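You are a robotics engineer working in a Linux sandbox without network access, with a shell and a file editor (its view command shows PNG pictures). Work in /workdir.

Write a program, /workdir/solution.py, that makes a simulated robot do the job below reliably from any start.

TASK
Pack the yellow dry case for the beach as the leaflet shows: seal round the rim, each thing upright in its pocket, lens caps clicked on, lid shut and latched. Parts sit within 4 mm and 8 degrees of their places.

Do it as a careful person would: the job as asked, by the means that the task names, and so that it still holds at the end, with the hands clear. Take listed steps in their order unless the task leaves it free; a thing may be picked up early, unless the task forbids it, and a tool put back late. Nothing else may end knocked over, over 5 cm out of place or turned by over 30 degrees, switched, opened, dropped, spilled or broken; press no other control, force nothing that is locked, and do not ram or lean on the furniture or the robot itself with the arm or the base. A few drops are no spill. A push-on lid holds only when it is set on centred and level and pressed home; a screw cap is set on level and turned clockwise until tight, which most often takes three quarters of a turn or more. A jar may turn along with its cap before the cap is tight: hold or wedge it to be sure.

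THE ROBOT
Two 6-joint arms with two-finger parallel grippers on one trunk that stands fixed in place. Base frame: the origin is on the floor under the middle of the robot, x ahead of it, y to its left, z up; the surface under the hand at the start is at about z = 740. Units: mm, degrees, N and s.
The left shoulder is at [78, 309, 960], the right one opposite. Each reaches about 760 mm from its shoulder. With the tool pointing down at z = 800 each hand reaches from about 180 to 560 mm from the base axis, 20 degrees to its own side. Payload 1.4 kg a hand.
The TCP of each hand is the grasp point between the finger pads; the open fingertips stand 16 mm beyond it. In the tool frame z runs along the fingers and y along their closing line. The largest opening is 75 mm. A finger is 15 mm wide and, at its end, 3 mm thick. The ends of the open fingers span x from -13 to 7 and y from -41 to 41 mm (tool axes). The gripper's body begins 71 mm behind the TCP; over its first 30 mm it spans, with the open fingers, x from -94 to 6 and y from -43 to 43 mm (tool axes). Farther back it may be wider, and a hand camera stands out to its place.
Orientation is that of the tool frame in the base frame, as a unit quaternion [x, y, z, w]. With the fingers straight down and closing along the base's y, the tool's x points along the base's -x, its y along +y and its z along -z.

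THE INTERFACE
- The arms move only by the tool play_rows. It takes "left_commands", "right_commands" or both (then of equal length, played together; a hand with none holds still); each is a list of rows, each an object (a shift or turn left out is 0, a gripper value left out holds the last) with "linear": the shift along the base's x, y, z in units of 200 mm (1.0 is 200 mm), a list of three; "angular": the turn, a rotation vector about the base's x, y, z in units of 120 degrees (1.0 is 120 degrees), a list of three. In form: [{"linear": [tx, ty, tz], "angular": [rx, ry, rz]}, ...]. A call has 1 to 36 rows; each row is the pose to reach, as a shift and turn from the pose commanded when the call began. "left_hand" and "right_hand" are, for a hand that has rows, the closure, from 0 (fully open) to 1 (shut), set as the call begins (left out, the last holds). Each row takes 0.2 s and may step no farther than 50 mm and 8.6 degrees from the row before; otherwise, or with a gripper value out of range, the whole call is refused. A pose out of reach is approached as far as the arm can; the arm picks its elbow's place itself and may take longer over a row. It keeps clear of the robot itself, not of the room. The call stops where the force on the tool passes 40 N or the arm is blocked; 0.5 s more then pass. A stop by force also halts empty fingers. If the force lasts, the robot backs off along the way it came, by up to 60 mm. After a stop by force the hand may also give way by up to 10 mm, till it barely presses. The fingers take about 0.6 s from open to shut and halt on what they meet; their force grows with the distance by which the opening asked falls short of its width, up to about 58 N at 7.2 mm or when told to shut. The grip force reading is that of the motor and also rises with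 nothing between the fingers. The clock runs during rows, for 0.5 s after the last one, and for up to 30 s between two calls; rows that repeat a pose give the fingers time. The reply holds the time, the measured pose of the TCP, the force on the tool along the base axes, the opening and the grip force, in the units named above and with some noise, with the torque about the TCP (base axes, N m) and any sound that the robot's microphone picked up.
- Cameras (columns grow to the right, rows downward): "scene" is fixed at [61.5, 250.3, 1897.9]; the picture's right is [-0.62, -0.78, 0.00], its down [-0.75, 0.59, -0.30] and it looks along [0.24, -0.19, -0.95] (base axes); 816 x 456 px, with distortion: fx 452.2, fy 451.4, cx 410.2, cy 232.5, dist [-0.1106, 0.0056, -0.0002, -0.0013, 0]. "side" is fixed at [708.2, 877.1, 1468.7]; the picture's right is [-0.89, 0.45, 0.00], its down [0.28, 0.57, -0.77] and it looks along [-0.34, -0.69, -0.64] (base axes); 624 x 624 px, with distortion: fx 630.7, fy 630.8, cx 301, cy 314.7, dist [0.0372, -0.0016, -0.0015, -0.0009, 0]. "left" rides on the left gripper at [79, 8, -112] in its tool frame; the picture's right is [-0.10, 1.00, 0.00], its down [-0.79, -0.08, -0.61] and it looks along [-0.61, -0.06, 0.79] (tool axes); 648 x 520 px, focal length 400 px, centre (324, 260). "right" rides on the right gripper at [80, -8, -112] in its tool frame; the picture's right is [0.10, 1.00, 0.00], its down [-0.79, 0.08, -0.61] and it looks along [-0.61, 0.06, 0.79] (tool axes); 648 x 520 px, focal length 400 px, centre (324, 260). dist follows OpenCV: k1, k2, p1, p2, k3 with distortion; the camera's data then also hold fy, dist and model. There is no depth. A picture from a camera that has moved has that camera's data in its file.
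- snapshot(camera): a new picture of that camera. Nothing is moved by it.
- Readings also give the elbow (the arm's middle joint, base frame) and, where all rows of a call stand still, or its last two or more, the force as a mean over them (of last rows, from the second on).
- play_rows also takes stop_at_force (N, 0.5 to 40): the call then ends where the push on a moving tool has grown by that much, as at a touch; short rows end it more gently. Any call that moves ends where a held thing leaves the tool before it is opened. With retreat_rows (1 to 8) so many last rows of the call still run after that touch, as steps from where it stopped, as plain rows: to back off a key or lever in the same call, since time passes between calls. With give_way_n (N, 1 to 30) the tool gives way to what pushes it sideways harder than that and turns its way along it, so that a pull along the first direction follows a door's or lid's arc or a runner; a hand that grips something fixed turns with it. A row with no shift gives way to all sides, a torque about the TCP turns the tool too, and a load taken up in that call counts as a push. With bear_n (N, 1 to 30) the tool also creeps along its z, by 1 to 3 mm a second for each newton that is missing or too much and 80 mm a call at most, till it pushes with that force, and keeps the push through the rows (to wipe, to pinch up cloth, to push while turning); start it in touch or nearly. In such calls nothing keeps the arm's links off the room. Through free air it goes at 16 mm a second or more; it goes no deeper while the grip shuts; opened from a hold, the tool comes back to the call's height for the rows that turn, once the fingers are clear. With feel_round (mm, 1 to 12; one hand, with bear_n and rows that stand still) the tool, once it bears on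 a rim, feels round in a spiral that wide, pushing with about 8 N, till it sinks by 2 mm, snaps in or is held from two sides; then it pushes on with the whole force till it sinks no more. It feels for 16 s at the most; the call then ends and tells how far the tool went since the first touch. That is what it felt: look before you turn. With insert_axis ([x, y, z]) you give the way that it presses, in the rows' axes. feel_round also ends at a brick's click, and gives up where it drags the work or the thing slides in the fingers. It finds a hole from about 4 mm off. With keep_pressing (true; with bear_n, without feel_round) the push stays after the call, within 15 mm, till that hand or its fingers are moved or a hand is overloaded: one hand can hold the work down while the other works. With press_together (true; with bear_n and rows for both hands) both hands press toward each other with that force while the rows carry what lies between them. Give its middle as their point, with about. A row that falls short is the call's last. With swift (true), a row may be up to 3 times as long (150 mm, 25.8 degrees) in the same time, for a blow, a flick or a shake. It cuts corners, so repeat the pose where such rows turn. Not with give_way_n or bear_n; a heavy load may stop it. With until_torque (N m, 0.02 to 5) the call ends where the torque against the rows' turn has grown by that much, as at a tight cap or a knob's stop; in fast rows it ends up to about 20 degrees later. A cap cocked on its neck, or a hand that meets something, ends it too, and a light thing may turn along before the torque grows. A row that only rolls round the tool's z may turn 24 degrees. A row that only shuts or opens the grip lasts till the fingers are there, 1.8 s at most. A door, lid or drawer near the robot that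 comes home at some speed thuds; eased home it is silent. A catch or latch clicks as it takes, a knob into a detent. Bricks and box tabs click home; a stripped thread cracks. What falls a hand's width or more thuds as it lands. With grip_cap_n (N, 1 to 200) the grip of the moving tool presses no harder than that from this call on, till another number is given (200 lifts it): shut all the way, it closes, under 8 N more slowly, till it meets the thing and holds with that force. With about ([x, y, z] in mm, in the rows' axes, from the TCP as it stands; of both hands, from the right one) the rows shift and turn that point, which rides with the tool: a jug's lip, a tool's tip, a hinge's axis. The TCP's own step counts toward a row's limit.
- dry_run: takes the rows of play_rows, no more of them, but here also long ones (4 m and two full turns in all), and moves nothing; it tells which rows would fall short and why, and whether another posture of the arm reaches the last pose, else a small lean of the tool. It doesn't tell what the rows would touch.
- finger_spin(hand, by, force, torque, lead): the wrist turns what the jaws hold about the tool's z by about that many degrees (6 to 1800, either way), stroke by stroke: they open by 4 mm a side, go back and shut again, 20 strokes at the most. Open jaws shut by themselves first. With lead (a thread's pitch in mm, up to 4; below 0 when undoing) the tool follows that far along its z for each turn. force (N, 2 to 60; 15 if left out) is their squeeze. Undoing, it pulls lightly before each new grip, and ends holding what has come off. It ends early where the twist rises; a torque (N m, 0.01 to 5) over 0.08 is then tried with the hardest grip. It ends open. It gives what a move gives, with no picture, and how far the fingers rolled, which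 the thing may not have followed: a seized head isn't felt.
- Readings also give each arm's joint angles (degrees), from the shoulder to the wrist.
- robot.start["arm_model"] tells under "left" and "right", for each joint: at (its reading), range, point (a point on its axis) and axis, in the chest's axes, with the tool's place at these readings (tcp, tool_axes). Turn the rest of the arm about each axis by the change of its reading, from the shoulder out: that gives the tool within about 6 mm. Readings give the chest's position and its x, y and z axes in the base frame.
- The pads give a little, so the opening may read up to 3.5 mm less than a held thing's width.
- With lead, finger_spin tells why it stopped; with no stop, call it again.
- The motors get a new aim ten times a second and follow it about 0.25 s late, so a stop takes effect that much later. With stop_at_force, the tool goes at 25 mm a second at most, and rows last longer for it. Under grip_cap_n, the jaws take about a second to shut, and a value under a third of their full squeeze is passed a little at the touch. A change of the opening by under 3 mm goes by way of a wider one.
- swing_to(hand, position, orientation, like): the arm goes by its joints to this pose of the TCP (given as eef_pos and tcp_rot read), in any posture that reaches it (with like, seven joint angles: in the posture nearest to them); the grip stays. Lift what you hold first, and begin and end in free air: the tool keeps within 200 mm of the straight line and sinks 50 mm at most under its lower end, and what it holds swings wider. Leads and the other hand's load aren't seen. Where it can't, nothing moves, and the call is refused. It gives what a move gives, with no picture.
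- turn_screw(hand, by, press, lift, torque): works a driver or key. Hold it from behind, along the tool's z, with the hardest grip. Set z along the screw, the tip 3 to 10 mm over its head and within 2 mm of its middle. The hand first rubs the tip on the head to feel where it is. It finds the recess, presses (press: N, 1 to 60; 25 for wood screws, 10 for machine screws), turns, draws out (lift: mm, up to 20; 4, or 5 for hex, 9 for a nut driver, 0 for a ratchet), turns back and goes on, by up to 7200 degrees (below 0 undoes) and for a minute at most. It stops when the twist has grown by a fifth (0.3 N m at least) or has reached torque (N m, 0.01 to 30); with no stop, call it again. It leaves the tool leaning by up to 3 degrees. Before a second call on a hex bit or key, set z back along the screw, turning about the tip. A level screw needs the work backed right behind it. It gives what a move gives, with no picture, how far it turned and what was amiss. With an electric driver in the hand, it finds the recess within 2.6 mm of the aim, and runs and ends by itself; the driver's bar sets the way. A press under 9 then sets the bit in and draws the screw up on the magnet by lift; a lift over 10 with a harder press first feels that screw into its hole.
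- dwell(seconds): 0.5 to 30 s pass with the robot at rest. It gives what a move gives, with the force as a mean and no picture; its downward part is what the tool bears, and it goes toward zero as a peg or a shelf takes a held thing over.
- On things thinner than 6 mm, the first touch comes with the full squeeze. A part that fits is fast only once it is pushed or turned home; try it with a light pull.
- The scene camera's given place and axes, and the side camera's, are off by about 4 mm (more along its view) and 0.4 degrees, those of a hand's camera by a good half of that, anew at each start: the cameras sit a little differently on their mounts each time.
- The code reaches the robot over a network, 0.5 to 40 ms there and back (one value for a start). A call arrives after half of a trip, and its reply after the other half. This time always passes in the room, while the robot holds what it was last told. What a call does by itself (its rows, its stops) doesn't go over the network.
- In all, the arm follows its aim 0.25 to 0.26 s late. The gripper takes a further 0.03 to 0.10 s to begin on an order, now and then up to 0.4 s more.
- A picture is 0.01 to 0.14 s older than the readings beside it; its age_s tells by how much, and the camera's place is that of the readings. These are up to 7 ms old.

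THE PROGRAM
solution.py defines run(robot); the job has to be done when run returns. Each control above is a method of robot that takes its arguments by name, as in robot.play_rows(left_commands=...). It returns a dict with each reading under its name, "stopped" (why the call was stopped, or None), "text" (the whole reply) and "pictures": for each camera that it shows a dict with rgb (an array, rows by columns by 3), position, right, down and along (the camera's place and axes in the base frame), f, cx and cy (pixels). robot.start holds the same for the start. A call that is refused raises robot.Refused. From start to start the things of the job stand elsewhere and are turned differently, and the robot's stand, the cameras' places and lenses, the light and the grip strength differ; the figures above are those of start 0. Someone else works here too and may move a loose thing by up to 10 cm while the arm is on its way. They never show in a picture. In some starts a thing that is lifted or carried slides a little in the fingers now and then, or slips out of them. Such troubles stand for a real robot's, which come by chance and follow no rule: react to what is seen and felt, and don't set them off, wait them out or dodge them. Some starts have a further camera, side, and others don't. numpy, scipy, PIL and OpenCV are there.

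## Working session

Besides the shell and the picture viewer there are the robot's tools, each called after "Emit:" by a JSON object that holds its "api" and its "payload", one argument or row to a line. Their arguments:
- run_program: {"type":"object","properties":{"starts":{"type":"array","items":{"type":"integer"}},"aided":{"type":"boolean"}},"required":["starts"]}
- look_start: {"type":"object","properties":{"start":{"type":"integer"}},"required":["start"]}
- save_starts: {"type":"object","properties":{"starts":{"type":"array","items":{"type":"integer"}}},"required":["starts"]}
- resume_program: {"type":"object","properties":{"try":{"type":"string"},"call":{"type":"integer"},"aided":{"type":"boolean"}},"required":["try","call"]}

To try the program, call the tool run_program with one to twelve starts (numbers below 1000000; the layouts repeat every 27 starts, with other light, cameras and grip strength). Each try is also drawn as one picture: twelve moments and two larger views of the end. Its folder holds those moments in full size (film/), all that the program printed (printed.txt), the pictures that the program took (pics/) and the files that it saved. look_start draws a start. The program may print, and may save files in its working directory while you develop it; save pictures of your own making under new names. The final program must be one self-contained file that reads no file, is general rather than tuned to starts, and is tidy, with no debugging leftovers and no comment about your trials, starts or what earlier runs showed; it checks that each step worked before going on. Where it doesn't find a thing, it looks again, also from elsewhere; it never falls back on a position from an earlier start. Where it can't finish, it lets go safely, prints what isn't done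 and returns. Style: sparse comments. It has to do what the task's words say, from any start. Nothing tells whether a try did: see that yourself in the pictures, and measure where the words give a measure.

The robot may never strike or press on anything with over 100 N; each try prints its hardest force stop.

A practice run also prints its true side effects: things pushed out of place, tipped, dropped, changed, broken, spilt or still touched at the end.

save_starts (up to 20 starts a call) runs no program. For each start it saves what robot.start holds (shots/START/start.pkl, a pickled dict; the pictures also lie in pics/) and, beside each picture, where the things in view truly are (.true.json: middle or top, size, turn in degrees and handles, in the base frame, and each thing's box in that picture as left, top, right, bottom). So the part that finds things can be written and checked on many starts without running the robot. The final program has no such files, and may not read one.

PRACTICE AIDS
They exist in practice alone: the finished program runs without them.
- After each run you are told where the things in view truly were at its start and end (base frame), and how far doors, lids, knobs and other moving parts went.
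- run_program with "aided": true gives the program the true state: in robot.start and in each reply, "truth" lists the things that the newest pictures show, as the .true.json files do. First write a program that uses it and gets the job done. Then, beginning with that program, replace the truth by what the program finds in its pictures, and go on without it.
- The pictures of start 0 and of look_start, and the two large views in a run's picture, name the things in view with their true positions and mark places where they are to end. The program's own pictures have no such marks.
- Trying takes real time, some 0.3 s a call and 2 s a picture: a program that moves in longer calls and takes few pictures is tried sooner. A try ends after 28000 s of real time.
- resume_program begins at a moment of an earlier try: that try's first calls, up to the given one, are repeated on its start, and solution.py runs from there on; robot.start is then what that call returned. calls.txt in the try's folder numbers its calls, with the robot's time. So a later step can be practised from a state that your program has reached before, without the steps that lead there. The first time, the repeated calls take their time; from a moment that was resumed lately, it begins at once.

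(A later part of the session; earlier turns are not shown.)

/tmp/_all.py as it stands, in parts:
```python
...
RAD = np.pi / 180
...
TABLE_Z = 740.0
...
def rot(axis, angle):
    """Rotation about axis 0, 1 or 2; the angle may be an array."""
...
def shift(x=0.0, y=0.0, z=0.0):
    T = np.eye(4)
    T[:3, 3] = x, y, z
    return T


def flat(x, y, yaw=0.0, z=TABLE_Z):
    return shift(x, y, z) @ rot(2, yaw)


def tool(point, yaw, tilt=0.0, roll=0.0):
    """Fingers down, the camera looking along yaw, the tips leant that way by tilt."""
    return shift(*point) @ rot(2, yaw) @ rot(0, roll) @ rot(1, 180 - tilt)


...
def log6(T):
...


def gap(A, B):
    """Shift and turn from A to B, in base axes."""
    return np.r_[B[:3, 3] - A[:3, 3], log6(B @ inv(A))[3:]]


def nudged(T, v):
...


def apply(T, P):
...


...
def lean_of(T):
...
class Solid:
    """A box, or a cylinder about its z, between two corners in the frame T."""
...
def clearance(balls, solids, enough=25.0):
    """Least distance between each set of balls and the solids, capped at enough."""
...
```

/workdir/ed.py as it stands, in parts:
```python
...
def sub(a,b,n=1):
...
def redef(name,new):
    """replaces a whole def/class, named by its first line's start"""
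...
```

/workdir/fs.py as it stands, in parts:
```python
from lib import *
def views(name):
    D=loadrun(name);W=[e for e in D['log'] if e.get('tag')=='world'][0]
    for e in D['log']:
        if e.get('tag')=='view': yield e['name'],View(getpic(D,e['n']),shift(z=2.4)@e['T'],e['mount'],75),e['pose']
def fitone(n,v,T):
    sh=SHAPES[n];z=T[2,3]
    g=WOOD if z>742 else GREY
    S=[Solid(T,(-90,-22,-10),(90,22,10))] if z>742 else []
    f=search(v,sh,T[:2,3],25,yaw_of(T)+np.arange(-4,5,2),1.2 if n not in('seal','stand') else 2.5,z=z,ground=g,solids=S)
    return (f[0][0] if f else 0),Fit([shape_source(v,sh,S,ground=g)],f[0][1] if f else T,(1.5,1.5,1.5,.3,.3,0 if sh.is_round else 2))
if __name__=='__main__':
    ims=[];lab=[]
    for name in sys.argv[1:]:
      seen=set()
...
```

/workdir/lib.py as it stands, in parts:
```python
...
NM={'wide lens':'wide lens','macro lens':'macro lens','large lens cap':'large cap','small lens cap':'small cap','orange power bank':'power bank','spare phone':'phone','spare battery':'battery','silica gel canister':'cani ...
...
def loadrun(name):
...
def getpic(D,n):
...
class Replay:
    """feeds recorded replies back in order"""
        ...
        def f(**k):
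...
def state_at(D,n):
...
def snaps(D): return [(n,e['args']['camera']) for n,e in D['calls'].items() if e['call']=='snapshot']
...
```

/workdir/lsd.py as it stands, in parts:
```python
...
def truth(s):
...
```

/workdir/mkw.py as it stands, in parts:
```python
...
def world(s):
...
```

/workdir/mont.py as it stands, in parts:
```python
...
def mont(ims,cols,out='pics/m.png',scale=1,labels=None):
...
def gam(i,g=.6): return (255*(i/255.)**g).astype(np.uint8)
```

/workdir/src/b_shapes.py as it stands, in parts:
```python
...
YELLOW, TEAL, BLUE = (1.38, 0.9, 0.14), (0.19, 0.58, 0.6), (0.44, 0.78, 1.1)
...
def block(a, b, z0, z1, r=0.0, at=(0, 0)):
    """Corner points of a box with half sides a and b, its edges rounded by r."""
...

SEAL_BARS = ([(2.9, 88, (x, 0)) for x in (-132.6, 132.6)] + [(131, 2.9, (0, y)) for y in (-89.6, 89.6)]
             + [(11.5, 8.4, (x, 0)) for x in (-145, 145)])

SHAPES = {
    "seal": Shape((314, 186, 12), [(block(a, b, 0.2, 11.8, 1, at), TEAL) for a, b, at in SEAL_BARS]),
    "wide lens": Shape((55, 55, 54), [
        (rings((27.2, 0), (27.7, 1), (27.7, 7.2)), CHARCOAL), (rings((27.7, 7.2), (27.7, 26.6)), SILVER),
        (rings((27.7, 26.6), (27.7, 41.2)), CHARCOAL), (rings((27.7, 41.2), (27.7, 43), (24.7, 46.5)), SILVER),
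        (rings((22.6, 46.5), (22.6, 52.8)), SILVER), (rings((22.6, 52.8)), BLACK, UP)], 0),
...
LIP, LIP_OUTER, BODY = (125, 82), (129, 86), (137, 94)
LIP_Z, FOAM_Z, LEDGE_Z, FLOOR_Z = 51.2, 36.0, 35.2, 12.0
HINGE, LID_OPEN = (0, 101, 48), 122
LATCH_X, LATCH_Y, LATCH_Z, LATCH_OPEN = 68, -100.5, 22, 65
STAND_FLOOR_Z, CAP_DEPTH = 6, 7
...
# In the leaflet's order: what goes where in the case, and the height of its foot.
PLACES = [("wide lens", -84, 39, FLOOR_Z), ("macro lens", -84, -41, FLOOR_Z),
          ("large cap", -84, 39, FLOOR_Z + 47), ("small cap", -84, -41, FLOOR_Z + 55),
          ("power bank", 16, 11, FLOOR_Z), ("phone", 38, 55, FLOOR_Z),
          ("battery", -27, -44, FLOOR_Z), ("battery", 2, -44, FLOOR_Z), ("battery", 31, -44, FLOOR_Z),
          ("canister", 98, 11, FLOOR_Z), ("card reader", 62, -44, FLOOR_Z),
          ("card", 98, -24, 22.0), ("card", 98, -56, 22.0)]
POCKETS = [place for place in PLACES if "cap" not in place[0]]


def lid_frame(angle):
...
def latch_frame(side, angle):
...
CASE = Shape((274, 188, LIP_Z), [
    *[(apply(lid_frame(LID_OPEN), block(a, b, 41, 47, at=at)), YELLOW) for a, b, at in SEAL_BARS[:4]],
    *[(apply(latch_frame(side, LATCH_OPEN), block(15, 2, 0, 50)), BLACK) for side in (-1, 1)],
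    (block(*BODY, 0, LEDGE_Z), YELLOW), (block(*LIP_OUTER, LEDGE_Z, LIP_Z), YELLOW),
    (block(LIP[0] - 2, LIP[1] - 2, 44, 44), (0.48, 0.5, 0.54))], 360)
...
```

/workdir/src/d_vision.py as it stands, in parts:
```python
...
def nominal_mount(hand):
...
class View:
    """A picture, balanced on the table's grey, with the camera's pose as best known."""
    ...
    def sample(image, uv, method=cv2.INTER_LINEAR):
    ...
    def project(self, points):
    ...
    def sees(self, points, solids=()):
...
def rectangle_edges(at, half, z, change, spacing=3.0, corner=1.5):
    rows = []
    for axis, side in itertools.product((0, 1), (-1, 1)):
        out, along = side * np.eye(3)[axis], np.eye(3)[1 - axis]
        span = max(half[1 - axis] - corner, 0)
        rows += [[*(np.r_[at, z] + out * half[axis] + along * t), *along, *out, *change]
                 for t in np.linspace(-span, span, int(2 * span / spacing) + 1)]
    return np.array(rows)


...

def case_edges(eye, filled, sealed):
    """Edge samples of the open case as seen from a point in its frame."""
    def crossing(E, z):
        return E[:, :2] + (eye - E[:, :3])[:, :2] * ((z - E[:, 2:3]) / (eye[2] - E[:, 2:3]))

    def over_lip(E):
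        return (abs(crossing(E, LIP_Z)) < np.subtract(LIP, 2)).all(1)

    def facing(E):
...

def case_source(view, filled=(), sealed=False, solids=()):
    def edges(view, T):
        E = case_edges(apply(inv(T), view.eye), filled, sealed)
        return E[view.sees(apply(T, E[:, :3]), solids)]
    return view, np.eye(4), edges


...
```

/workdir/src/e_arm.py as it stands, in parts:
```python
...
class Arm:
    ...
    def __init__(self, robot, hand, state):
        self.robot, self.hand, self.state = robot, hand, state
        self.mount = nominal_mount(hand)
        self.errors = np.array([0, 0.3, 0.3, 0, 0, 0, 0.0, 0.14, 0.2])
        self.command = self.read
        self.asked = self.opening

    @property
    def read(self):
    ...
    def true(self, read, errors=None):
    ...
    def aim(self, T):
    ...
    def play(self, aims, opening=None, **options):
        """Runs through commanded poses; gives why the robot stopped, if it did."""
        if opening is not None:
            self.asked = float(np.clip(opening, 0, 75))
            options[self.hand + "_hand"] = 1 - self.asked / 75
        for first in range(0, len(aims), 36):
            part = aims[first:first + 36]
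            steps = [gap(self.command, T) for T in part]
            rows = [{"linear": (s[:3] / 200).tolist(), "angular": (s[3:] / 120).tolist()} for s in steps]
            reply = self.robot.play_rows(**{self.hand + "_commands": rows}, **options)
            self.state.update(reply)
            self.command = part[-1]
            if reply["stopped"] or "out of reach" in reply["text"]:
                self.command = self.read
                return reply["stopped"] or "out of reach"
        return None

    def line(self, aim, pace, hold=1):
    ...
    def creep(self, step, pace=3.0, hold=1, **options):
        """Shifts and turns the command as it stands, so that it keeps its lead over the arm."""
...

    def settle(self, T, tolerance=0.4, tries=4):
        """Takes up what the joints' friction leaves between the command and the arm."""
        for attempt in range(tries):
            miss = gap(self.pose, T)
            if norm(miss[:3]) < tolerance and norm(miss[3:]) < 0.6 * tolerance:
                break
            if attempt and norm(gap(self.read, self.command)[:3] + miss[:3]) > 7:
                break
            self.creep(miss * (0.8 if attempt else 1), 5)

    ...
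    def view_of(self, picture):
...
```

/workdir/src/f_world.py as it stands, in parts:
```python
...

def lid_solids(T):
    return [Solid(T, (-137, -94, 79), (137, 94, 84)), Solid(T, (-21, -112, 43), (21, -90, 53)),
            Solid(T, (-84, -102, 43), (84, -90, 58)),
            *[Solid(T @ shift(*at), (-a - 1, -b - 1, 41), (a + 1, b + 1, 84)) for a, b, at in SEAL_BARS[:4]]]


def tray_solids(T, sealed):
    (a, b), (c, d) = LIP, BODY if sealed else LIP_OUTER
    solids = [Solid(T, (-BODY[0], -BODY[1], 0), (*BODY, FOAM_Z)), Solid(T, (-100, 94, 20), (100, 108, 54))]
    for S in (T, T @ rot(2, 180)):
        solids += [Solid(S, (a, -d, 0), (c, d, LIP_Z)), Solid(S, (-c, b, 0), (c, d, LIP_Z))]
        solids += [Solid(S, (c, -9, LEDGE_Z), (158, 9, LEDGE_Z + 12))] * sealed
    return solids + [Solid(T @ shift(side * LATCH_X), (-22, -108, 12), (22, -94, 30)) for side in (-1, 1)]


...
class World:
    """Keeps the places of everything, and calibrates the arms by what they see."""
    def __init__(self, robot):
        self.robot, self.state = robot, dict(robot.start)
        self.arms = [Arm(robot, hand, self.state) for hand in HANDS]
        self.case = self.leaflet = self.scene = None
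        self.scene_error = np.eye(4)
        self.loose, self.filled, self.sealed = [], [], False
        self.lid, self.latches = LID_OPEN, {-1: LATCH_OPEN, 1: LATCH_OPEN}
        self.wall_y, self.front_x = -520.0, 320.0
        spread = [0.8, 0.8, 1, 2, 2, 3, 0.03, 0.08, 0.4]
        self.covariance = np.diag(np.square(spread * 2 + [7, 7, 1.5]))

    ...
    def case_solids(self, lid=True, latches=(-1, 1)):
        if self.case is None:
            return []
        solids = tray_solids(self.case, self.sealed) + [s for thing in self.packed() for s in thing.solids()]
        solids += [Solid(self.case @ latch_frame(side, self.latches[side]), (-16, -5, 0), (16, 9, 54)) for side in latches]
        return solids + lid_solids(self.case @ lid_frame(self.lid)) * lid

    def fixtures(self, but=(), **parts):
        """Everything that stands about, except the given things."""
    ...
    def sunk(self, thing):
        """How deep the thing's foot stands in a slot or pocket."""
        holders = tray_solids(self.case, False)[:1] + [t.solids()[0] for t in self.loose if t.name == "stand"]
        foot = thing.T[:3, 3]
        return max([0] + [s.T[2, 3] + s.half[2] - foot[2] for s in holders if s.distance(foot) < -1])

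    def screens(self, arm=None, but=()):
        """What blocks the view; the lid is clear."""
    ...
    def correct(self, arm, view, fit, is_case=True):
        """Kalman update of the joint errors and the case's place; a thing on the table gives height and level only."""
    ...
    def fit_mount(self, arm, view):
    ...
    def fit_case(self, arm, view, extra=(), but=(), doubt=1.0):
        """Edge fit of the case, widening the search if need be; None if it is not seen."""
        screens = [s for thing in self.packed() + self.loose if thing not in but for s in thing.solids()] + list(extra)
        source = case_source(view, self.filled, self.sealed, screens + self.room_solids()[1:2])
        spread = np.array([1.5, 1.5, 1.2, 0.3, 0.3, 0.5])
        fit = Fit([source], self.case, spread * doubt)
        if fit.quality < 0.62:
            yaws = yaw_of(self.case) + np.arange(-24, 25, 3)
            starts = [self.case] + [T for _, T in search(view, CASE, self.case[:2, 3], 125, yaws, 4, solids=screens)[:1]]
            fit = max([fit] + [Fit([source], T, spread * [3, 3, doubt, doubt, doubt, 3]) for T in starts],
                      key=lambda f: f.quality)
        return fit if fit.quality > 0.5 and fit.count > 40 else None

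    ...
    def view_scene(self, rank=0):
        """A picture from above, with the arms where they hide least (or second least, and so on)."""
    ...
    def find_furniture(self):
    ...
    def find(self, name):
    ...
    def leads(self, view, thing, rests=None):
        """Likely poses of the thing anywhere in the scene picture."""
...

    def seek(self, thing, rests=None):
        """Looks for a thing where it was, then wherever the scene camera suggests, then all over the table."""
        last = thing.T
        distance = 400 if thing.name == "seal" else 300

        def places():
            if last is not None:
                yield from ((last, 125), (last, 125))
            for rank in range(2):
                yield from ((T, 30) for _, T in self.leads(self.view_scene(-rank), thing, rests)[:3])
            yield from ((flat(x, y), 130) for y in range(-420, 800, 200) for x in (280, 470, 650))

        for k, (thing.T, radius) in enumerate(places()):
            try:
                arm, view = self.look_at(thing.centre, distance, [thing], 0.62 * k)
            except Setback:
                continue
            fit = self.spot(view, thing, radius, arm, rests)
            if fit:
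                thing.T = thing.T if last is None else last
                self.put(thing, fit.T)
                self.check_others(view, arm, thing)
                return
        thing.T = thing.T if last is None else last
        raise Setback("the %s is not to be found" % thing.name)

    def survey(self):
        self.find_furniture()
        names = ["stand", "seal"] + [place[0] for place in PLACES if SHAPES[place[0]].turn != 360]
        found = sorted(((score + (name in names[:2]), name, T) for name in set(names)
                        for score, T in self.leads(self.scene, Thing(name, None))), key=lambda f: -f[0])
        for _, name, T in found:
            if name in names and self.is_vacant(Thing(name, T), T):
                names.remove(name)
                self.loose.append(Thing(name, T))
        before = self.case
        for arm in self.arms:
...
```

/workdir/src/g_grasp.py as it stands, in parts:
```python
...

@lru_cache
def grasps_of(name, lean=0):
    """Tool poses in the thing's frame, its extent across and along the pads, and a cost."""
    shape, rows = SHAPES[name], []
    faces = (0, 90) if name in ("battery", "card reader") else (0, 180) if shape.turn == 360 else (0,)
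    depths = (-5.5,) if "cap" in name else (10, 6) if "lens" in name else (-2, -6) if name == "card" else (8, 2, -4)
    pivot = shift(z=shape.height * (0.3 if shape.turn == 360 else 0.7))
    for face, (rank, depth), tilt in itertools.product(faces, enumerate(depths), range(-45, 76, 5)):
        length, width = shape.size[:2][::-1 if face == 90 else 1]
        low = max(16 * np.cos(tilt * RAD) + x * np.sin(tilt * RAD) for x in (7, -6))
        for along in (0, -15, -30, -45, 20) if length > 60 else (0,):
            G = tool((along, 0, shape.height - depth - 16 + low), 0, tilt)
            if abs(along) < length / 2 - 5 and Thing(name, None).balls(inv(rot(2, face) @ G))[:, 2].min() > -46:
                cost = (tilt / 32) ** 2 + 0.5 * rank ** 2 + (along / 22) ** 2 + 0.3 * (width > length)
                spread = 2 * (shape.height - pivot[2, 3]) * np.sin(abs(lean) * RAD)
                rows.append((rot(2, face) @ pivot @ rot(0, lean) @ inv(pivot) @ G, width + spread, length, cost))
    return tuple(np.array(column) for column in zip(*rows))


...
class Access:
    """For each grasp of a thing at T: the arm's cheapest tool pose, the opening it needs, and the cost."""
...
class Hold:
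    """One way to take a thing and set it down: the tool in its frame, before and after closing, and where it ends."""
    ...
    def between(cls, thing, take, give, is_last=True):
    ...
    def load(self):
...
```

```bash
cd /workdir && python3 - <<'E'
s=open('fs.py').read()
i=s.index('def views');j=s.index('def fitone')
s=s[:i]+'''def views(name):
    D=loadrun(name);w=World(Replay(D));w.find_furniture();first=min(e['n'] for e in D['log'] if e.get('tag')=='view')
    for a in w.arms:
        w.fit_mount(a,a.view_of(D['start']['pictures'][a.hand]))
        for n,c in snaps(D):
            if c==a.hand and n<first:
                w.state.update(state_at(D,n));v=a.view_of(getpic(D,n));f=w.fit_case(a,v,doubt=5);w.correct(a,v,f)
        print(name,a.hand,a.errors,log6(inv(nominal_mount(a.hand))@a.mount))
    for e in D['log']:
        if e.get('tag')=='view':
            a=w.arms[D['calls'][e['n']]['args']['camera']=='right'];w.state.update(state_at(D,e['n']))
            yield e['name'],a.view_of(getpic(D,e['n'])),e['pose']
'''+s[j:]
open('fs.py','w').write(s)
E
time python3 dims.py
```

```text
008_start0 left [ 0.17 -0.11 -0.35  0.11 -1.41 -0.84  0.02  0.12  0.29] [-1.59 -0.86 -1.63  0.08 -0.07  0.05]
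008_start0 right [-0.76  0.33 -0.65  0.95  0.35  4.09 -0.    0.1   0.26] [ 0.64 -0.5   0.55  0.02  0.06  0.05]
008_start3 left [ 0.25  0.18 -0.29  2.23 -0.36 -1.23 -0.01  0.11  0.  ] [-1.02 -0.96  0.8   0.02 -0.1  -0.15]
008_start3 right [ 0.84  0.22 -0.72 -0.66  1.07 -3.05  0.01  0.1   0.23] [-0.58 -3.34  2.83  0.14 -0.03  0.04]
009_start13 left [ 0.7   0.28 -0.08  1.76 -2.18  2.44 -0.01  0.08  0.08] [ 1.65 -0.18  0.61  0.05  0.07 -0.03]
009_start13 right [-0.56  0.07 -0.61 -0.49  2.55  2.65  0.02  0.11  0.33] [-0.14 -1.68  0.08  0.07  0.01 -0.  ]
009_start14 left [-0.45 -0.19 -0.56 -0.02  0.78  0.38  0.02  0.11  0.35] [ 2.16 -0.32  0.52  0.07 -0.01 -0.29]
009_start14 right [ 0.92 -0.04 -0.72 -2.03 -0.87  0.25  0.01  0.11  0.36] [-0.66 -0.83  1.13  0.07  0.04  0.18]
wide lens [28.06 41.95 45.72 24.2  22.76 53.33  7.17 26.76 41.01] sd [0.07 0.51 0.86 0.86 0.05 0.13 0.11 0.11 0.22] 
  q [0.78 0.73 0.63 0.73 0.72 0.81 0.73 0.68] dz [-0.4  1.9 -0.6 -0.8 -0.1 -0.4 -0.5  1.5] sc 0.61
TRI wide lens dz 1.2 scale [0.991, 0.989, 0.989] cond 0.52
TRI wide lens dz 2.4 scale [0.986, 0.983, 0.975] cond 0.37
macro lens [23.77 52.03 53.99 20.49 18.85 61.95] sd [0.07 0.57 0.97 0.97 0.13 0.22] 
  q [0.58 0.67 0.48 0.66 0.7  0.69 0.66 0.71] dz [ 0.8  0.9  2.1  0.9  1.9  1.9 -0.2 -0.5] sc 0.67
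TRI macro lens dz 2.6 scale [0.996, 0.985, 0.981] cond 0.75
large cap [27.52 11.55 13.1  20.32 22.78] sd [0.06 0.17 0.09 0.04 0.04] 
  q [0.97 0.94 0.93 0.97 0.97 0.98 0.95 0.98] dz [ 1.4  0.8 -0.7 -1.4 -0.3  0.  -0.1  0.4] sc 0.87
TRI large cap dz 0.8 scale [0.992, 0.987, 0.993] cond 0.49
TRI large cap dz 0.4 scale [0.998, 0.996, 1.001] cond 0.78
small cap [23.49 11.58 13.12 16.34 18.73] sd [0.06 0.22 0.13 0.04 0.04] 
  q [0.91 0.98 0.95 0.96 0.97 0.89 0.96 0.96] dz [ 0.2  0.6 -1.   0.2 -0.2 -0.2  0.5  0.1] sc 0.77
TRI small cap dz -0.1 scale [0.996, 1.002, 0.999] cond 0.43
TRI small cap dz 0.4 scale [0.997, 1.001, 0.998] cond 0.83
power bank [46.78 10.25 57.21  3.55] sd [0.09 0.05 0.19 0.19] 
  q [0.88 0.86 0.94 0.92 0.78 0.95 0.98 0.85] dz [ 0.4 -1.1  1.1  0.2 -0.6  0.  -0.2 -0.2] sc 0.85
TRI power bank dz -1.6 scale [1.013, 1.01, 1.011] cond 0.31
TRI power bank dz 0.1 scale [1.0, 0.999, 0.997] cond 0.85
phone [65.31  4.23 64.83  2.51] sd [0.5  0.25 0.66 0.47] 
  q [0.42 0.02 0.   0.85 0.62 0.8  0.82 0.88] dz [-0.1  0.1  0.  -0.3 -1.1 -0.7  0.6 -0.2] sc 0.76
TRI phone dz -0.7 scale [0.999, 1.011, 1.005] cond 0.76
battery [ 8.6  17.63 51.48  1.09] sd [0.02 0.03 0.17 0.1 ] 
  q [0.71 0.65 0.64 0.74 0.8  0.76 0.71 0.83 0.68 0.76 0.86 0.68 0.66 0.65 0.27 0.65 0.7  0.81 0.72 0.79 0.86 0.75 0.74 0.71] dz [ 0.3 -0.1  0.5 -0.6 -0.5 -1.1  0.1  0.2  0.  -1.   0.2  0.1  0.6  0.8 -0.1  0.3  0.8 -0.   1.5 -0.1  1.3 -0.  -0.4 -0.1] sc 0.76
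TRI battery dz -0.6 scale [1.004, 1.002, 1.007] cond 0.55
TRI battery dz -1.1 scale [1.002, 1.007, 1.006] cond 0.81
TRI battery dz -0.3 scale [1.003, 1.007, 1.001] cond 0.82
TRI battery dz 1.4 scale [1.0, 0.992, 0.999] cond 0.75
TRI battery dz 0.7 scale [0.996, 0.991, 0.996] cond 0.49
canister [12.18 44.9   0.33] sd [0.05 0.22 0.12] 
  q [0.85 0.9  0.89 0.9  0.88 0.95 0.75 0.8 ] dz [ 0.7 -0.6  0.1  0.8  0.6 -0.8 -0.4 -0.4] sc 0.63
TRI canister dz 0.2 scale [1.0, 1.003, 1.003] cond 0.83
TRI canister dz -0.2 scale [0.998, 0.999, 0.997] cond 0.43
card reader [ 6.4  12.75 45.77  2.82] sd [0.09 0.12 0.36 0.29] 
  q [0.94 0.84 0.84 0.9  0.86 0.78 0.87 0.89] dz [-1.   0.   0.   0.1  0.5  0.2  0.1 -0.4] sc 0.81
TRI card reader dz 0.4 scale [0.999, 0.999, 0.999] cond 0.24
TRI card reader dz 1.5 scale [0.994, 0.992, 0.99] cond 0.25
card [11.89  0.99 31.08 10.11 28.95] sd [0.09 0.05 0.51 0.09 0.53] 
  q [0.96 0.97 0.94 0.99 0.85 0.33 0.96 0.99 0.81 0.92 0.71 0.99 0.04 0.95 0.99 0.91] dz [-0.3 -0.3 -0.5 -0.4  0.   0.8 -0.6 -0.5 -1.3 -0.5  0.1 -0.4  1.7 -0.2 -0.3 -2.4] sc 0.65
TRI card dz -0.8 scale [1.004, 0.999, 0.994] cond 0.93
TRI card dz -1.0 scale [1.003, 1.011, 0.975] cond 0.43
seal [132.9   89.71   2.99  11.66 156.55   8.49] sd [0.14 0.1  0.03 0.07 0.2  0.09] 
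  q [0.93 0.95 0.93 0.92 0.92 0.94 0.95 0.97] dz [-0.7  2.2 -0.9 -0.   0.4  0.1  0.3  1.3] sc 0.74
TRI seal dz 0.5 scale [0.995, 0.995, 1.001] cond 0.35
TRI seal dz 0.8 scale [0.997, 1.001, 1.0] cond 0.68
real	0m59.486s
user	0m57.174s
sys	0m2.717s
```

```bash
cd /workdir && cat > mk.py <<'E'
from lib import *
# usage: mk.py RUN tagprefix n1 n2 ... : draws the marks of fits
def marks(D,e,size=440,pad=25,full=False):
    n=max(k for k,c in snaps(D) if k<=e['n']);im=gam(getpic(D,n)['rgb'],.65)
    if not e.get('marks'): return cv2.resize(im[::-1,::-1],(size,size*520//648))
    uv,o,w=e['marks'][0];lo,hi=(np.array([0,0]),np.array([648,520])) if full else (uv.min(0)-pad,uv.max(0)+pad);z=size/(hi-lo).max();c=(lo+hi)/2
    A=np.array([[-z,0,size/2+z*c[0]],[0,-z,size/2+z*c[1]]]);im=cv2.warpAffine(im,A,(size,size),flags=cv2.INTER_CUBIC)
    for u,x,ww in zip(uv@A[:,:2].T+A[:,2],o,w): cv2.circle(im,tuple((u*8).round().astype(int)),7,(0,255,0) if abs(x)<.8 and ww>.3 else (255,0,0),-1,cv2.LINE_AA,3)
    return im
if __name__=='__main__':
    D=loadrun(sys.argv[1]);N=[int(a) for a in sys.argv[3:] if a.isdigit()];full='full' in sys.argv
    E=[e for e in D['log'] if e.get('tag','').startswith(sys.argv[2]) and (not N or e['n'] in N)]
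    nm=[a[5:] for a in sys.argv if a.startswith('name=')]
    if nm: E=[e for e in E if nm[0] in e.get('name','')]
    E=E[:12];size=600 if len(E)<3 else 440 if len(E)<7 else 340
    mont([marks(D,e,size,full=full) for e in E],min(len(E),3 if len(E)<7 else 4),labels=[f"{e['n']} {e.get('name','')}" for e in E])
E
python3 mk.py 010 held 133 137 156 180 201 205 212; grep -n "held" runs/010_start0/o.txt | head -3; python3 - <<'E'
from lib import *
for s in range(27):
    T={NM.get(t['name']):t for t in truth(s)}
    print(s,[ (int(T[n]['centre'][0]),int(T[n]['centre'][1]),int(T[n]['yaw'])) for n in('case','seal')],end='; ')
E
```

```text
62:130 held name=wide lens q=[(0.84), (0.84)] d=[-0.1 -0.2 -0.1 -0.4 0.6 -0. ] q=0.84/284
64:133 held name=wide lens q=[(0.8), (0.8)] d=[-0. 0. 0.1 -0. 0. -0. ] q=0.80/286
75:152 held name=macro lens q=[(0.48), (0.49)] d=[0.4 -0.1 0.5 -0.1 -1. 0. ] q=0.48/96
0 [(398, 46, -91), (451, 449, -96)]; 1 [(517, 50, -90), (657, 388, -159)]; 2 [(467, 100, -90), (687, 349, -1)]; 3 [(557, 212, -44), (588, 638, -52)]; 4 [(493, 154, -93), (694, 514, 43)]; 5 [(468, 100, -90), (571, 443, 33)]; 6 [(442, 109, -94), (589, 412, -17)]; 7 [(520, 103, -104), (640, 503, -30)]; 8 [(435, 107, -90), (484, 395, 0)]; 9 [(542, 171, -82), (694, 556, -73)]; 10 [(517, 3, -85), (693, 285, -176)]; 11 [(405, 26, -9), (513, 393, 32)]; 12 [(510, 104, -90), (678, 436, -109)]; 13 [(414, -35, -76), (572, 350, 48)]; 14 [(390, 49, -91), (543, 430, 174)]; 15 [(386, -11, -92), (590, 368, -8)]; 16 [(522, 114, -88), (601, 437, -91)]; 17 [(417, 200, -90), (597, 590, 81)]; 18 [(466, 29, -2), (512, 324, 92)]; 19 [(454, 207, -59), (542, 554, 16)]; 20 [(359, 47, -86), (552, 433, 75)]; 21 [(493, 3, -94), (708, 346, -105)]; 22 [(433, 168, -96), (536, 557, 91)]; 23 [(523, 171, -88), (607, 540,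 37)]; 24 [(506, 125, -85), (619, 469, -102)]; 25 [(511, 111, -86), (564, 504, -78)]; 26 [(488, 43, -89), (678, 404, 153)]; 
```

View /workdir/pics/m.png

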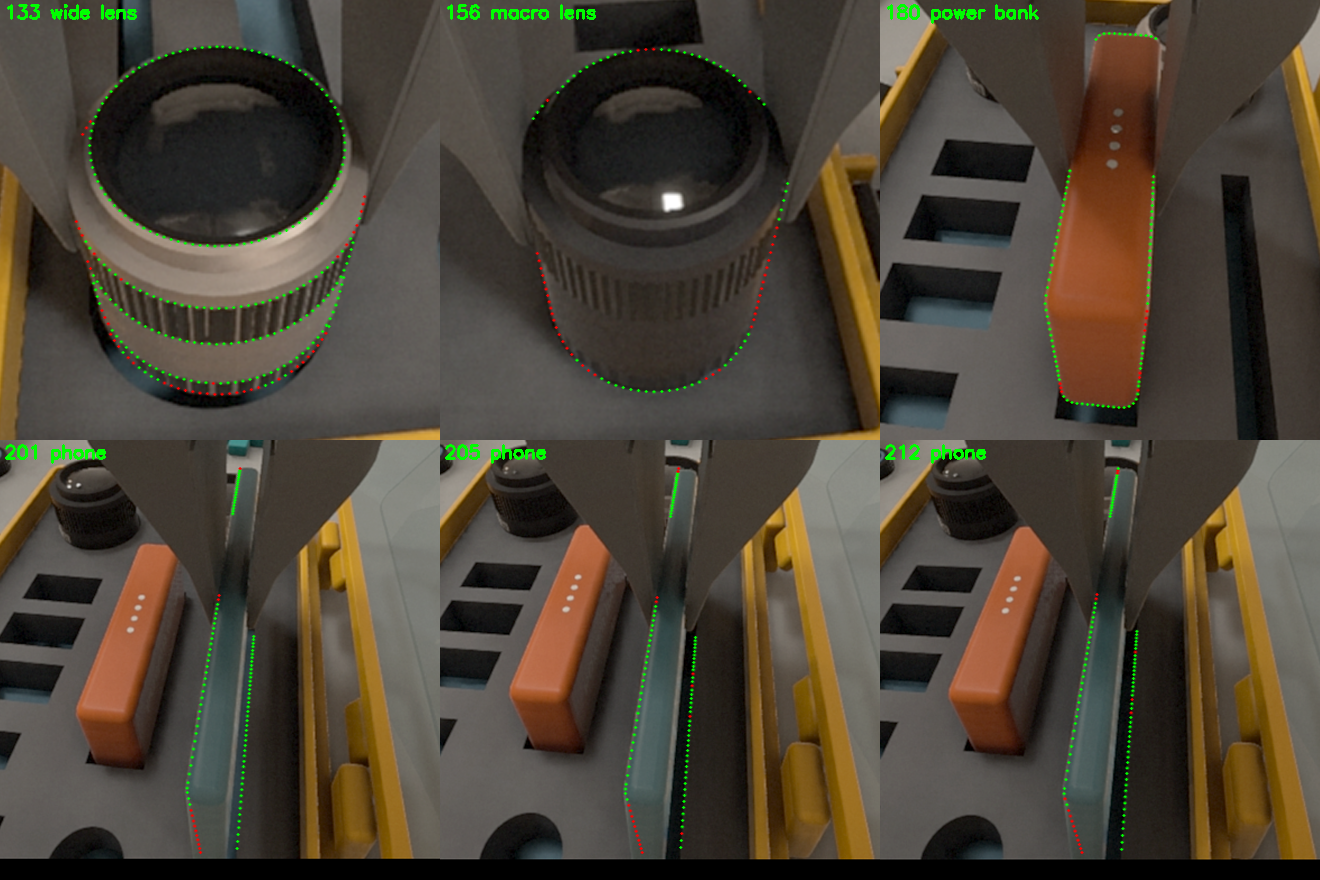

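```bash
cd /workdir && cat > cal.py <<'E'
from lib import *
def calviews(name,last=None):
    D=loadrun(name);w=World(Replay(D));w.find_furniture();V=[]
    for a in w.arms:
        w.fit_mount(a,a.view_of(D['start']['pictures'][a.hand]))
        for n,c in [x for x in snaps(D) if x[1]==a.hand][:5]:
            w.state.update(state_at(D,n));v=a.view_of(getpic(D,n));f=w.fit_case(a,v,doubt=5);T=inv(f.T)@v.T;w.correct(a,v,f);v.T=T;V.append(v)
    return w,V
def wire(im,v,solids,col=(255,0,0),z=1):
    for s in solids:
        C=apply(s.T,np.array(list(itertools.product((-1,1),repeat=3)))*s.half);u=(v.project(C)+.5)*z-.5
        for i in range(8):
            for b in(1,2,4):
                if not i&b: cv2.line(im,tuple((u[i]*8).astype(int)),tuple((u[i|b]*8).astype(int)),col,1,cv2.LINE_AA,3)
def ortho(v,T,a,b,z=4):
    x,y=np.meshgrid(np.arange(a[0],b[0],1/z),np.arange(b[1],a[1],-1/z));im=gam(View.sample(v.picture['rgb'],v.project(apply(T,np.dstack([x,y,0*x]))),cv2.INTER_CUBIC),.6)
    for g in range(-200,200,10):
        if a[0]<g<b[0]: X=int((g-a[0])*z);im[::4,X]=(0,0,255);cv2.putText(im,str(g),(X-10,im.shape[0]-4),0,.33,(255,0,0))
        if a[1]<g<b[1]: Y=int((b[1]-g)*z);im[Y,::4]=(0,0,255);cv2.putText(im,str(g),(0,Y),0,.33,(255,0,0))
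    return im
if __name__=='__main__':
    V=sum((calviews(n)[1] for n in('010','008_start3','009_start13','009_start14')),[])
    pickle.dump([(v.picture,v.T) for v in V],open('/tmp/V.pkl','wb'))
    mont([gam(v.picture['rgb'])[::-1,::-1] for v in V],8,scale=.27)
E
python3 cal.py
```

```text
(no output)
```

View /workdir/pics/m.png

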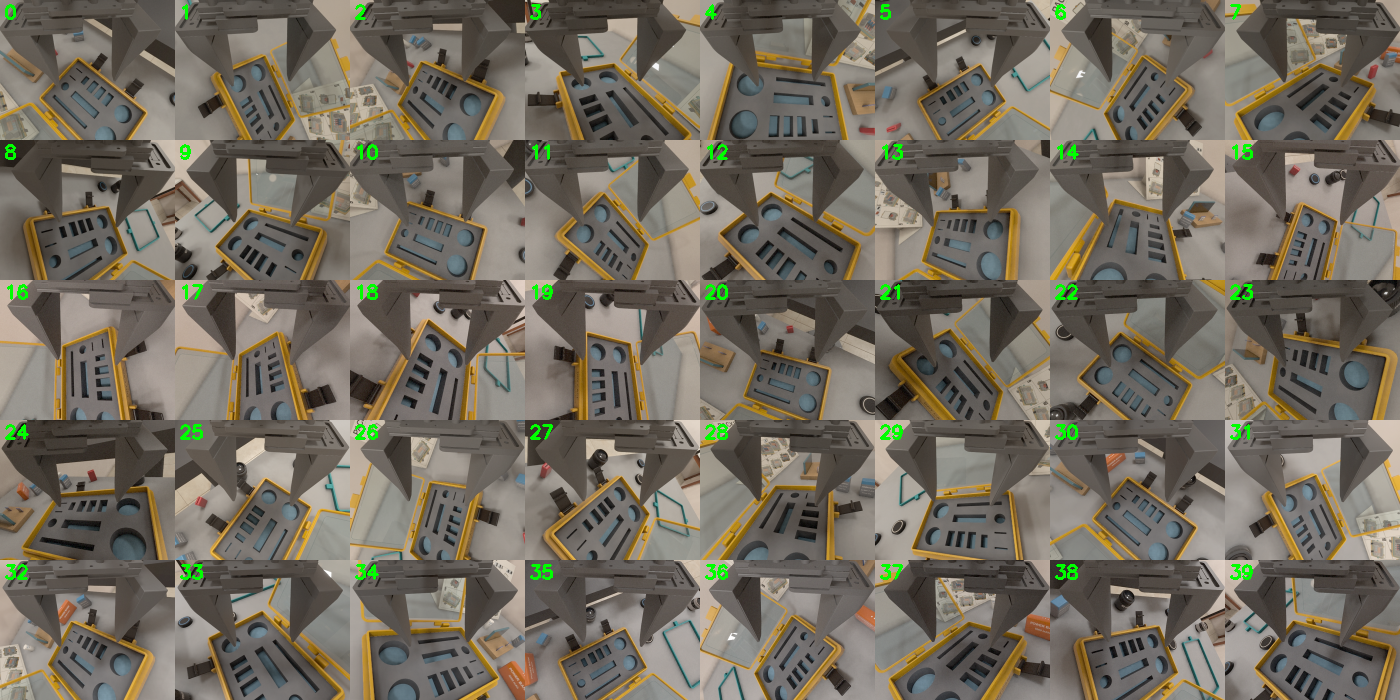

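```bash
cd /workdir && cat > t.py <<'E'
from cal import *
V=[View(p,T,nominal_mount('left'),75) for p,T in pickle.load(open('/tmp/V.pkl','rb'))]
L=lid_frame(122)
ims=[]
for k in(11,36,22):
    print(k,apply(inv(L),V[k].eye));ims.append(ortho(V[k],L@shift(z=48),(-150,-125),(150,-60),4.4))
row=[]
for k,s in((18,-1),(21,-1),(17,1),(3,1),(12,-1)):
    s=max((-1,1),key=lambda s:V[k].sees(apply(latch_frame(s,65),[(0,0,10),(0,0,50)])).sum()-norm(V[k].eye-latch_frame(s,65)[:3,3])/1e3)
    print(k,apply(inv(latch_frame(s,65)),V[k].eye));row.append(ortho(V[k],latch_frame(s,65)@rot(0,90),(-26,-12),(26,66),5))
ims.append(np.hstack(row))
cv2.imwrite('pics/m.png',np.vstack([i[:,:1300] for i in ims])[:,:,::-1])
E
python3 t.py
```

```text
11 [-162.98   -8.05 -282.68]
36 [ 148.13    9.85 -308.12]
22 [ -23.88  -85.98 -216.05]
18 [ 22.1  184.38 111.22]
21 [ -5.1  180.44 161.82]
17 [-46.48 193.78 165.48]
3 [190.92 177.24  94.06]
12 [121.69 237.1   81.41]
```

View /workdir/pics/m.png

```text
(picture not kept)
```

```bash
cd /workdir && grep -n "LIP_Z, FOAM_Z" src/b_shapes.py && python3 - <<'E'
from ed import *
sub('''SEAL_BARS = ([(2.9, 88, (x, 0)) for x in (-132.6, 132.6)] + [(131, 2.9, (0, y)) for y in (-89.6, 89.6)]
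             + [(11.5, 8.4, (x, 0)) for x in (-145, 145)])''','''SEAL_BARS = ([(3, 88.5, (x, 0)) for x in (-132.9, 132.9)] + [(131.5, 3, (0, y)) for y in (-89.8, 89.8)]
             + [(11.5, 8.5, (x, 0)) for x in (-145, 145)])''')
sub('''PLACES = [("wide lens",''','''PLACES = [("seal", 0, 0, LEDGE_Z), ("wide lens",''')
sub('''POCKETS = [place for place in PLACES if "cap" not in place[0]]
''','''POCKETS = [place for place in PLACES[1:] if "cap" not in place[0]]
DEPTHS = {name: CAP_DEPTH if "cap" in name else 2 if name == "seal" else FOAM_Z - z for name, _, _, z in PLACES}
''')
sub("HINGE, LID_OPEN = (0, 101, 48), 122","HINGE, LID_OPEN, LID_TOP = (0, 101, 48), 122, 84")
sub("block(a, b, 41, 47, at=at)","block(a, b, 48, 54, at=at)")
sub("block(15, 2, 0, 50))","block(15, 2, 0, 54, at=(0, -5)))")
sub("(block(*BODY, 0, LEDGE_Z), YELLOW)","(block(*BODY, 6, LEDGE_Z), YELLOW)")
redef('def lid_solids','''
def lid_solids(T):
    return [Solid(T, (-135, -92, LID_TOP - 4), (135, 92, LID_TOP)), Solid(T, (-20, -111, 48), (20, -90, 57)),
            *[Solid(T @ shift(side * LATCH_X), (-15, -101, 48), (15, -90, 57)) for side in (-1, 1)],
            *[Solid(T @ shift(*at), (-a, -b, 47), (a, b, LID_TOP)) for a, b, at in SEAL_BARS[:4]]]


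def latch_solids(T):
    return [Solid(T, (-15, -8, 0), (15, -2, 56)), Solid(T, (-15, -8, 0), (15, 5, 40))]
''')
redef('def tray_solids','''
def tray_solids(T):
    (a, b), (c, d) = LIP, LIP_OUTER
    solids = [Solid(T, (-BODY[0], -BODY[1], 0), (*BODY, FOAM_Z)), Solid(T, (-100, 96, 20), (100, 108, 54))]
    for S in (T, T @ rot(2, 180)):
        solids += [Solid(S, (a, -d, 0), (c, d, LIP_Z)), Solid(S, (-c, b, 0), (c, d, LIP_Z))]
    return solids + [Solid(T @ shift(side * LATCH_X), (-22, -108, 12), (22, -94, 30)) for side in (-1, 1)]
''')
sub("self.loose, self.filled, self.sealed = [], [], False","self.loose, self.filled = [], []")
sub("tray_solids(self.case, self.sealed)","tray_solids(self.case)")
sub("tray_solids(self.case, False)","tray_solids(self.case)")
sub("[Solid(self.case @ latch_frame(side, self.latches[side]), (-16, -5, 0), (16, 9, 54)) for side in latches]",
    "[s for side in latches for s in latch_solids(self.case @ latch_frame(side, self.latches[side]))]")
sub("case_source(view, self.filled, self.sealed, screens","case_source(view, self.filled, screens")
sub("def case_source(view, filled=(), sealed=False, solids=()):","def case_source(view, filled=(), solids=()):")
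sub("view.eye), filled, sealed)","view.eye), filled)")
sub("def case_edges(eye, filled, sealed):","def case_edges(eye, filled):")
sub('''    rows = []
    for place in POCKETS:''','''    rows, sealed = [], PLACES[0] in filled
    for place in POCKETS:''')
sub('''names = ["stand", "seal"] + [place[0]''','''names = ["stand"] + [place[0]''')
# search order
sub('''            for rank in range(2):
                yield from ((T, 30) for _, T in self.leads(self.view_scene(-rank), thing, rests)[:3])
            yield from ((flat(x, y), 130) for y in range(-420, 800, 200) for x in (280, 470, 650))
''','''            leads = self.leads(self.view_scene(), thing, rests)[:4]
            yield from ((T, 90) for score, T in leads if score > 0.55)
            yield from ((T, 130) for T in self.blind_spots(3))
            yield from ((T, 90) for _, T in self.leads(self.view_scene(-1), thing, rests)[:3])
            yield from ((flat(x, y), 130) for x in (280, 470, 650) for y in range(-420, 800, 200))
''')
sub('''    def seek(self, thing, rests=None):''','''    def blind_spots(self, count):
        """Middles of the largest patches near the things that the scene camera does not see."""
        x, y = np.mgrid[190:760:20, -500:850:20].reshape(2, -1)
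        points = np.c_[x, y, TABLE_Z + 8 + 0 * x]
        points = points[clearance(np.c_[points, 0 * x][:, None], self.fixtures()[1:]) > 20]
        points = points[~self.scene.sees(points, self.screens())]
        weight = sum(np.exp(-norm(points - thing.centre, axis=1) / 100) for thing in self.loose) + np.full(len(points), 0.02)
        near, spots = norm(points[:, None] - points, axis=2) < 110, []
        while len(spots) < count and weight.any():
            k = (near @ weight).argmax()
            spots.append(flat(max(points[k, 0], 240), points[k, 1]))
            weight[near[k]] = 0
        return spots

    def seek(self, thing, rests=None):''')
# arm
sub('''        self.asked = self.opening
''','''        self.asked = self.opening
        self.clicks = 0
''')
sub('''            self.command = part[-1]
''','''            self.command = part[-1]
            self.clicks += "click" in reply["text"].lower()
''')
sub('''    def settle(self, T''','''    def sway(self, step, radius, rows, twist=0.0):
        """Creeps by the step while it circles, which lets a part find its way in."""
        start, aims = self.true(self.command), []
        for k in range(1, rows + 1):
            circle = [radius * np.cos(k), radius * np.sin(k), 0, 0, 0, twist * np.sin(0.62 * k)]
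            aims.append(self.aim(nudged(start, np.r_[step, np.zeros(6 - len(step))] * k / rows
                                        + np.multiply(circle, min(k / 4, (rows - k) / 5, 1)))))
        return self.play(aims + aims[-1:])

    def relax(self):
        """Takes most of the push out of the arm."""
        self.creep(gap(self.command, self.read) * 0.8, 5, hold=0)

    def settle(self, T''')
# grasps
sub('''@lru_cache
def grasps_of(name, lean=0):
    """Tool poses in the thing's frame, its extent across and along the pads, and a cost."""
    shape, rows = SHAPES[name], []
''','''def dipped(x, y, z, yaw, tilt):
    """The tool pose whose fingertips reach down to z."""
    return tool((x, y, z + max(16 * np.cos(tilt * RAD) + a * np.sin(tilt * RAD) for a in (7, -6))), yaw, tilt)


def seal_grasps():
    rows = []
    for tilt, side in itertools.product(range(-20, 66, 5), (-1, 1)):
        for face, wall, stations in ((0, 89.8, (-105, -70, -35, 0, 40, 80)), (90, 132.9, (-64, -46, -28, 28, 55))):
            rows += [(rot(2, face) @ dipped(along - 11 * np.sin(tilt * RAD), side * wall, 4.5, 0, tilt), 6, 0,
                      (tilt / 32) ** 2 + ((along + 30) / 45) ** 2) for along in stations]
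    return tuple(np.array(column) for column in zip(*rows))


@lru_cache
def grasps_of(name, lean=0):
    """Tool poses in the thing's frame, its extent across and along the pads, and a cost."""
    if name == "seal":
        return seal_grasps()
    shape, rows = SHAPES[name], []
''')
sub('''        low = max(16 * np.cos(tilt * RAD) + x * np.sin(tilt * RAD) for x in (7, -6))
''','')
sub("G = tool((along, 0, shape.height - depth - 16 + low), 0, tilt)","G = dipped(along, 0, shape.height - depth - 16, 0, tilt)")
E
cat > t.py <<'E'
from mkw import *
for s in range(27):
    w=world(s);t=w.find('seal');t0=time.time()
    solids=w.fixtures([t]);a=w.arms[0];goal=w.case@shift(z=LIP_Z-2)
    tk=Access(a,'seal',t.T,solids,12,6);gv=Access(a,'seal',goal,solids,4,10);h=Hold.between(t,tk,gv)
    print(s,round(h.cost,1),round(tk.cost.min(),1),round(gv.cost.min(),1),h.grasp[:2,3].round(),round(180-lean_of(h.grasp)),(inv(w.case)@h.goal@h.grasp)[:2,3].round(),end=' | ')
E
python3 t.py
```

```text
77:LIP_Z, FOAM_Z, LEDGE_Z, FLOOR_Z = 51.2, 36.0, 35.2, 12.0
0 0.9 0.2 0.7 [-133.  -29.] 5 [-133.  -29.] | 1 0.9 0.2 0.7 [-133.  -28.] 0 [-133.  -28.] | 2 0.9 0.2 0.7 [-133.  -29.] 5 [-133.  -29.] | 3 1.5 0.6 0.7 [-133.  -51.] 25 [-133.  -51.] | 4 1.3 0.5 0.7 [133. -50.] 20 [133. -50.] | 5 1.0 0.2 0.7 [133. -31.] 15 [133. -31.] | 6 0.9 0.2 0.7 [-133.  -27.] 5 [-133.  -27.] | 7 1.0 0.3 0.7 [-133.  -31.] 15 [-133.  -31.] | 8 0.9 0.2 0.7 [-133.  -29.] 5 [-133.  -29.] | 9 2.3 1.0 0.7 [133. -53.] 40 [133. -53.] | 10 0.9 0.2 0.7 [-133.  -29.] 5 [-133.  -29.] | 11 0.9 0.2 0.7 [133. -29.] 5 [-133.   29.] | 12 1.1 0.4 0.7 [133. -32.] 20 [133. -32.] | 13 2.3 0.2 0.7 [ -5. -90.] 30 [ -6. -90.] | 14 0.9 0.2 0.7 [-133.  -29.] 5 [-133.  -29.] | 15 0.9 0.2 0.7 [-133.  -29.] 5 [-133.  -29.] | 16 0.9 0.2 0.7 [-34.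 -90.] 5 [-34. -90.] | 17 1.0 0.3 0.7 [133. -31.] 15 [133. -31.] | 18 1.0 0.2 0.7 [-38. -90.] 15 [-38. -90.] | 19 0.9 0.2 0.7 [-133.  -29.] 5 [-133.  -29.] | 20 0.9 0.2 0.7 [133. -29.] 5 [133. -29.] | 21 1.8 0.5 0.7 [133. -52.] 30 [133. -52.] | 22 0.9 0.2 0.7 [133. -29.] 5 [133. -29.] | 23 0.9 0.2 0.7 [-133.  -28.] 0 [-133.  -28.] | 24 1.1 0.2 0.7 [133. -32.] 20 [133. -32.] | 25 0.9 0.2 0.7 [-34. -90.] 5 [-34. -90.] | 26 0.9 0.2 0.7 [-133.  -30.] 10 [-133.  -30.] | 
```

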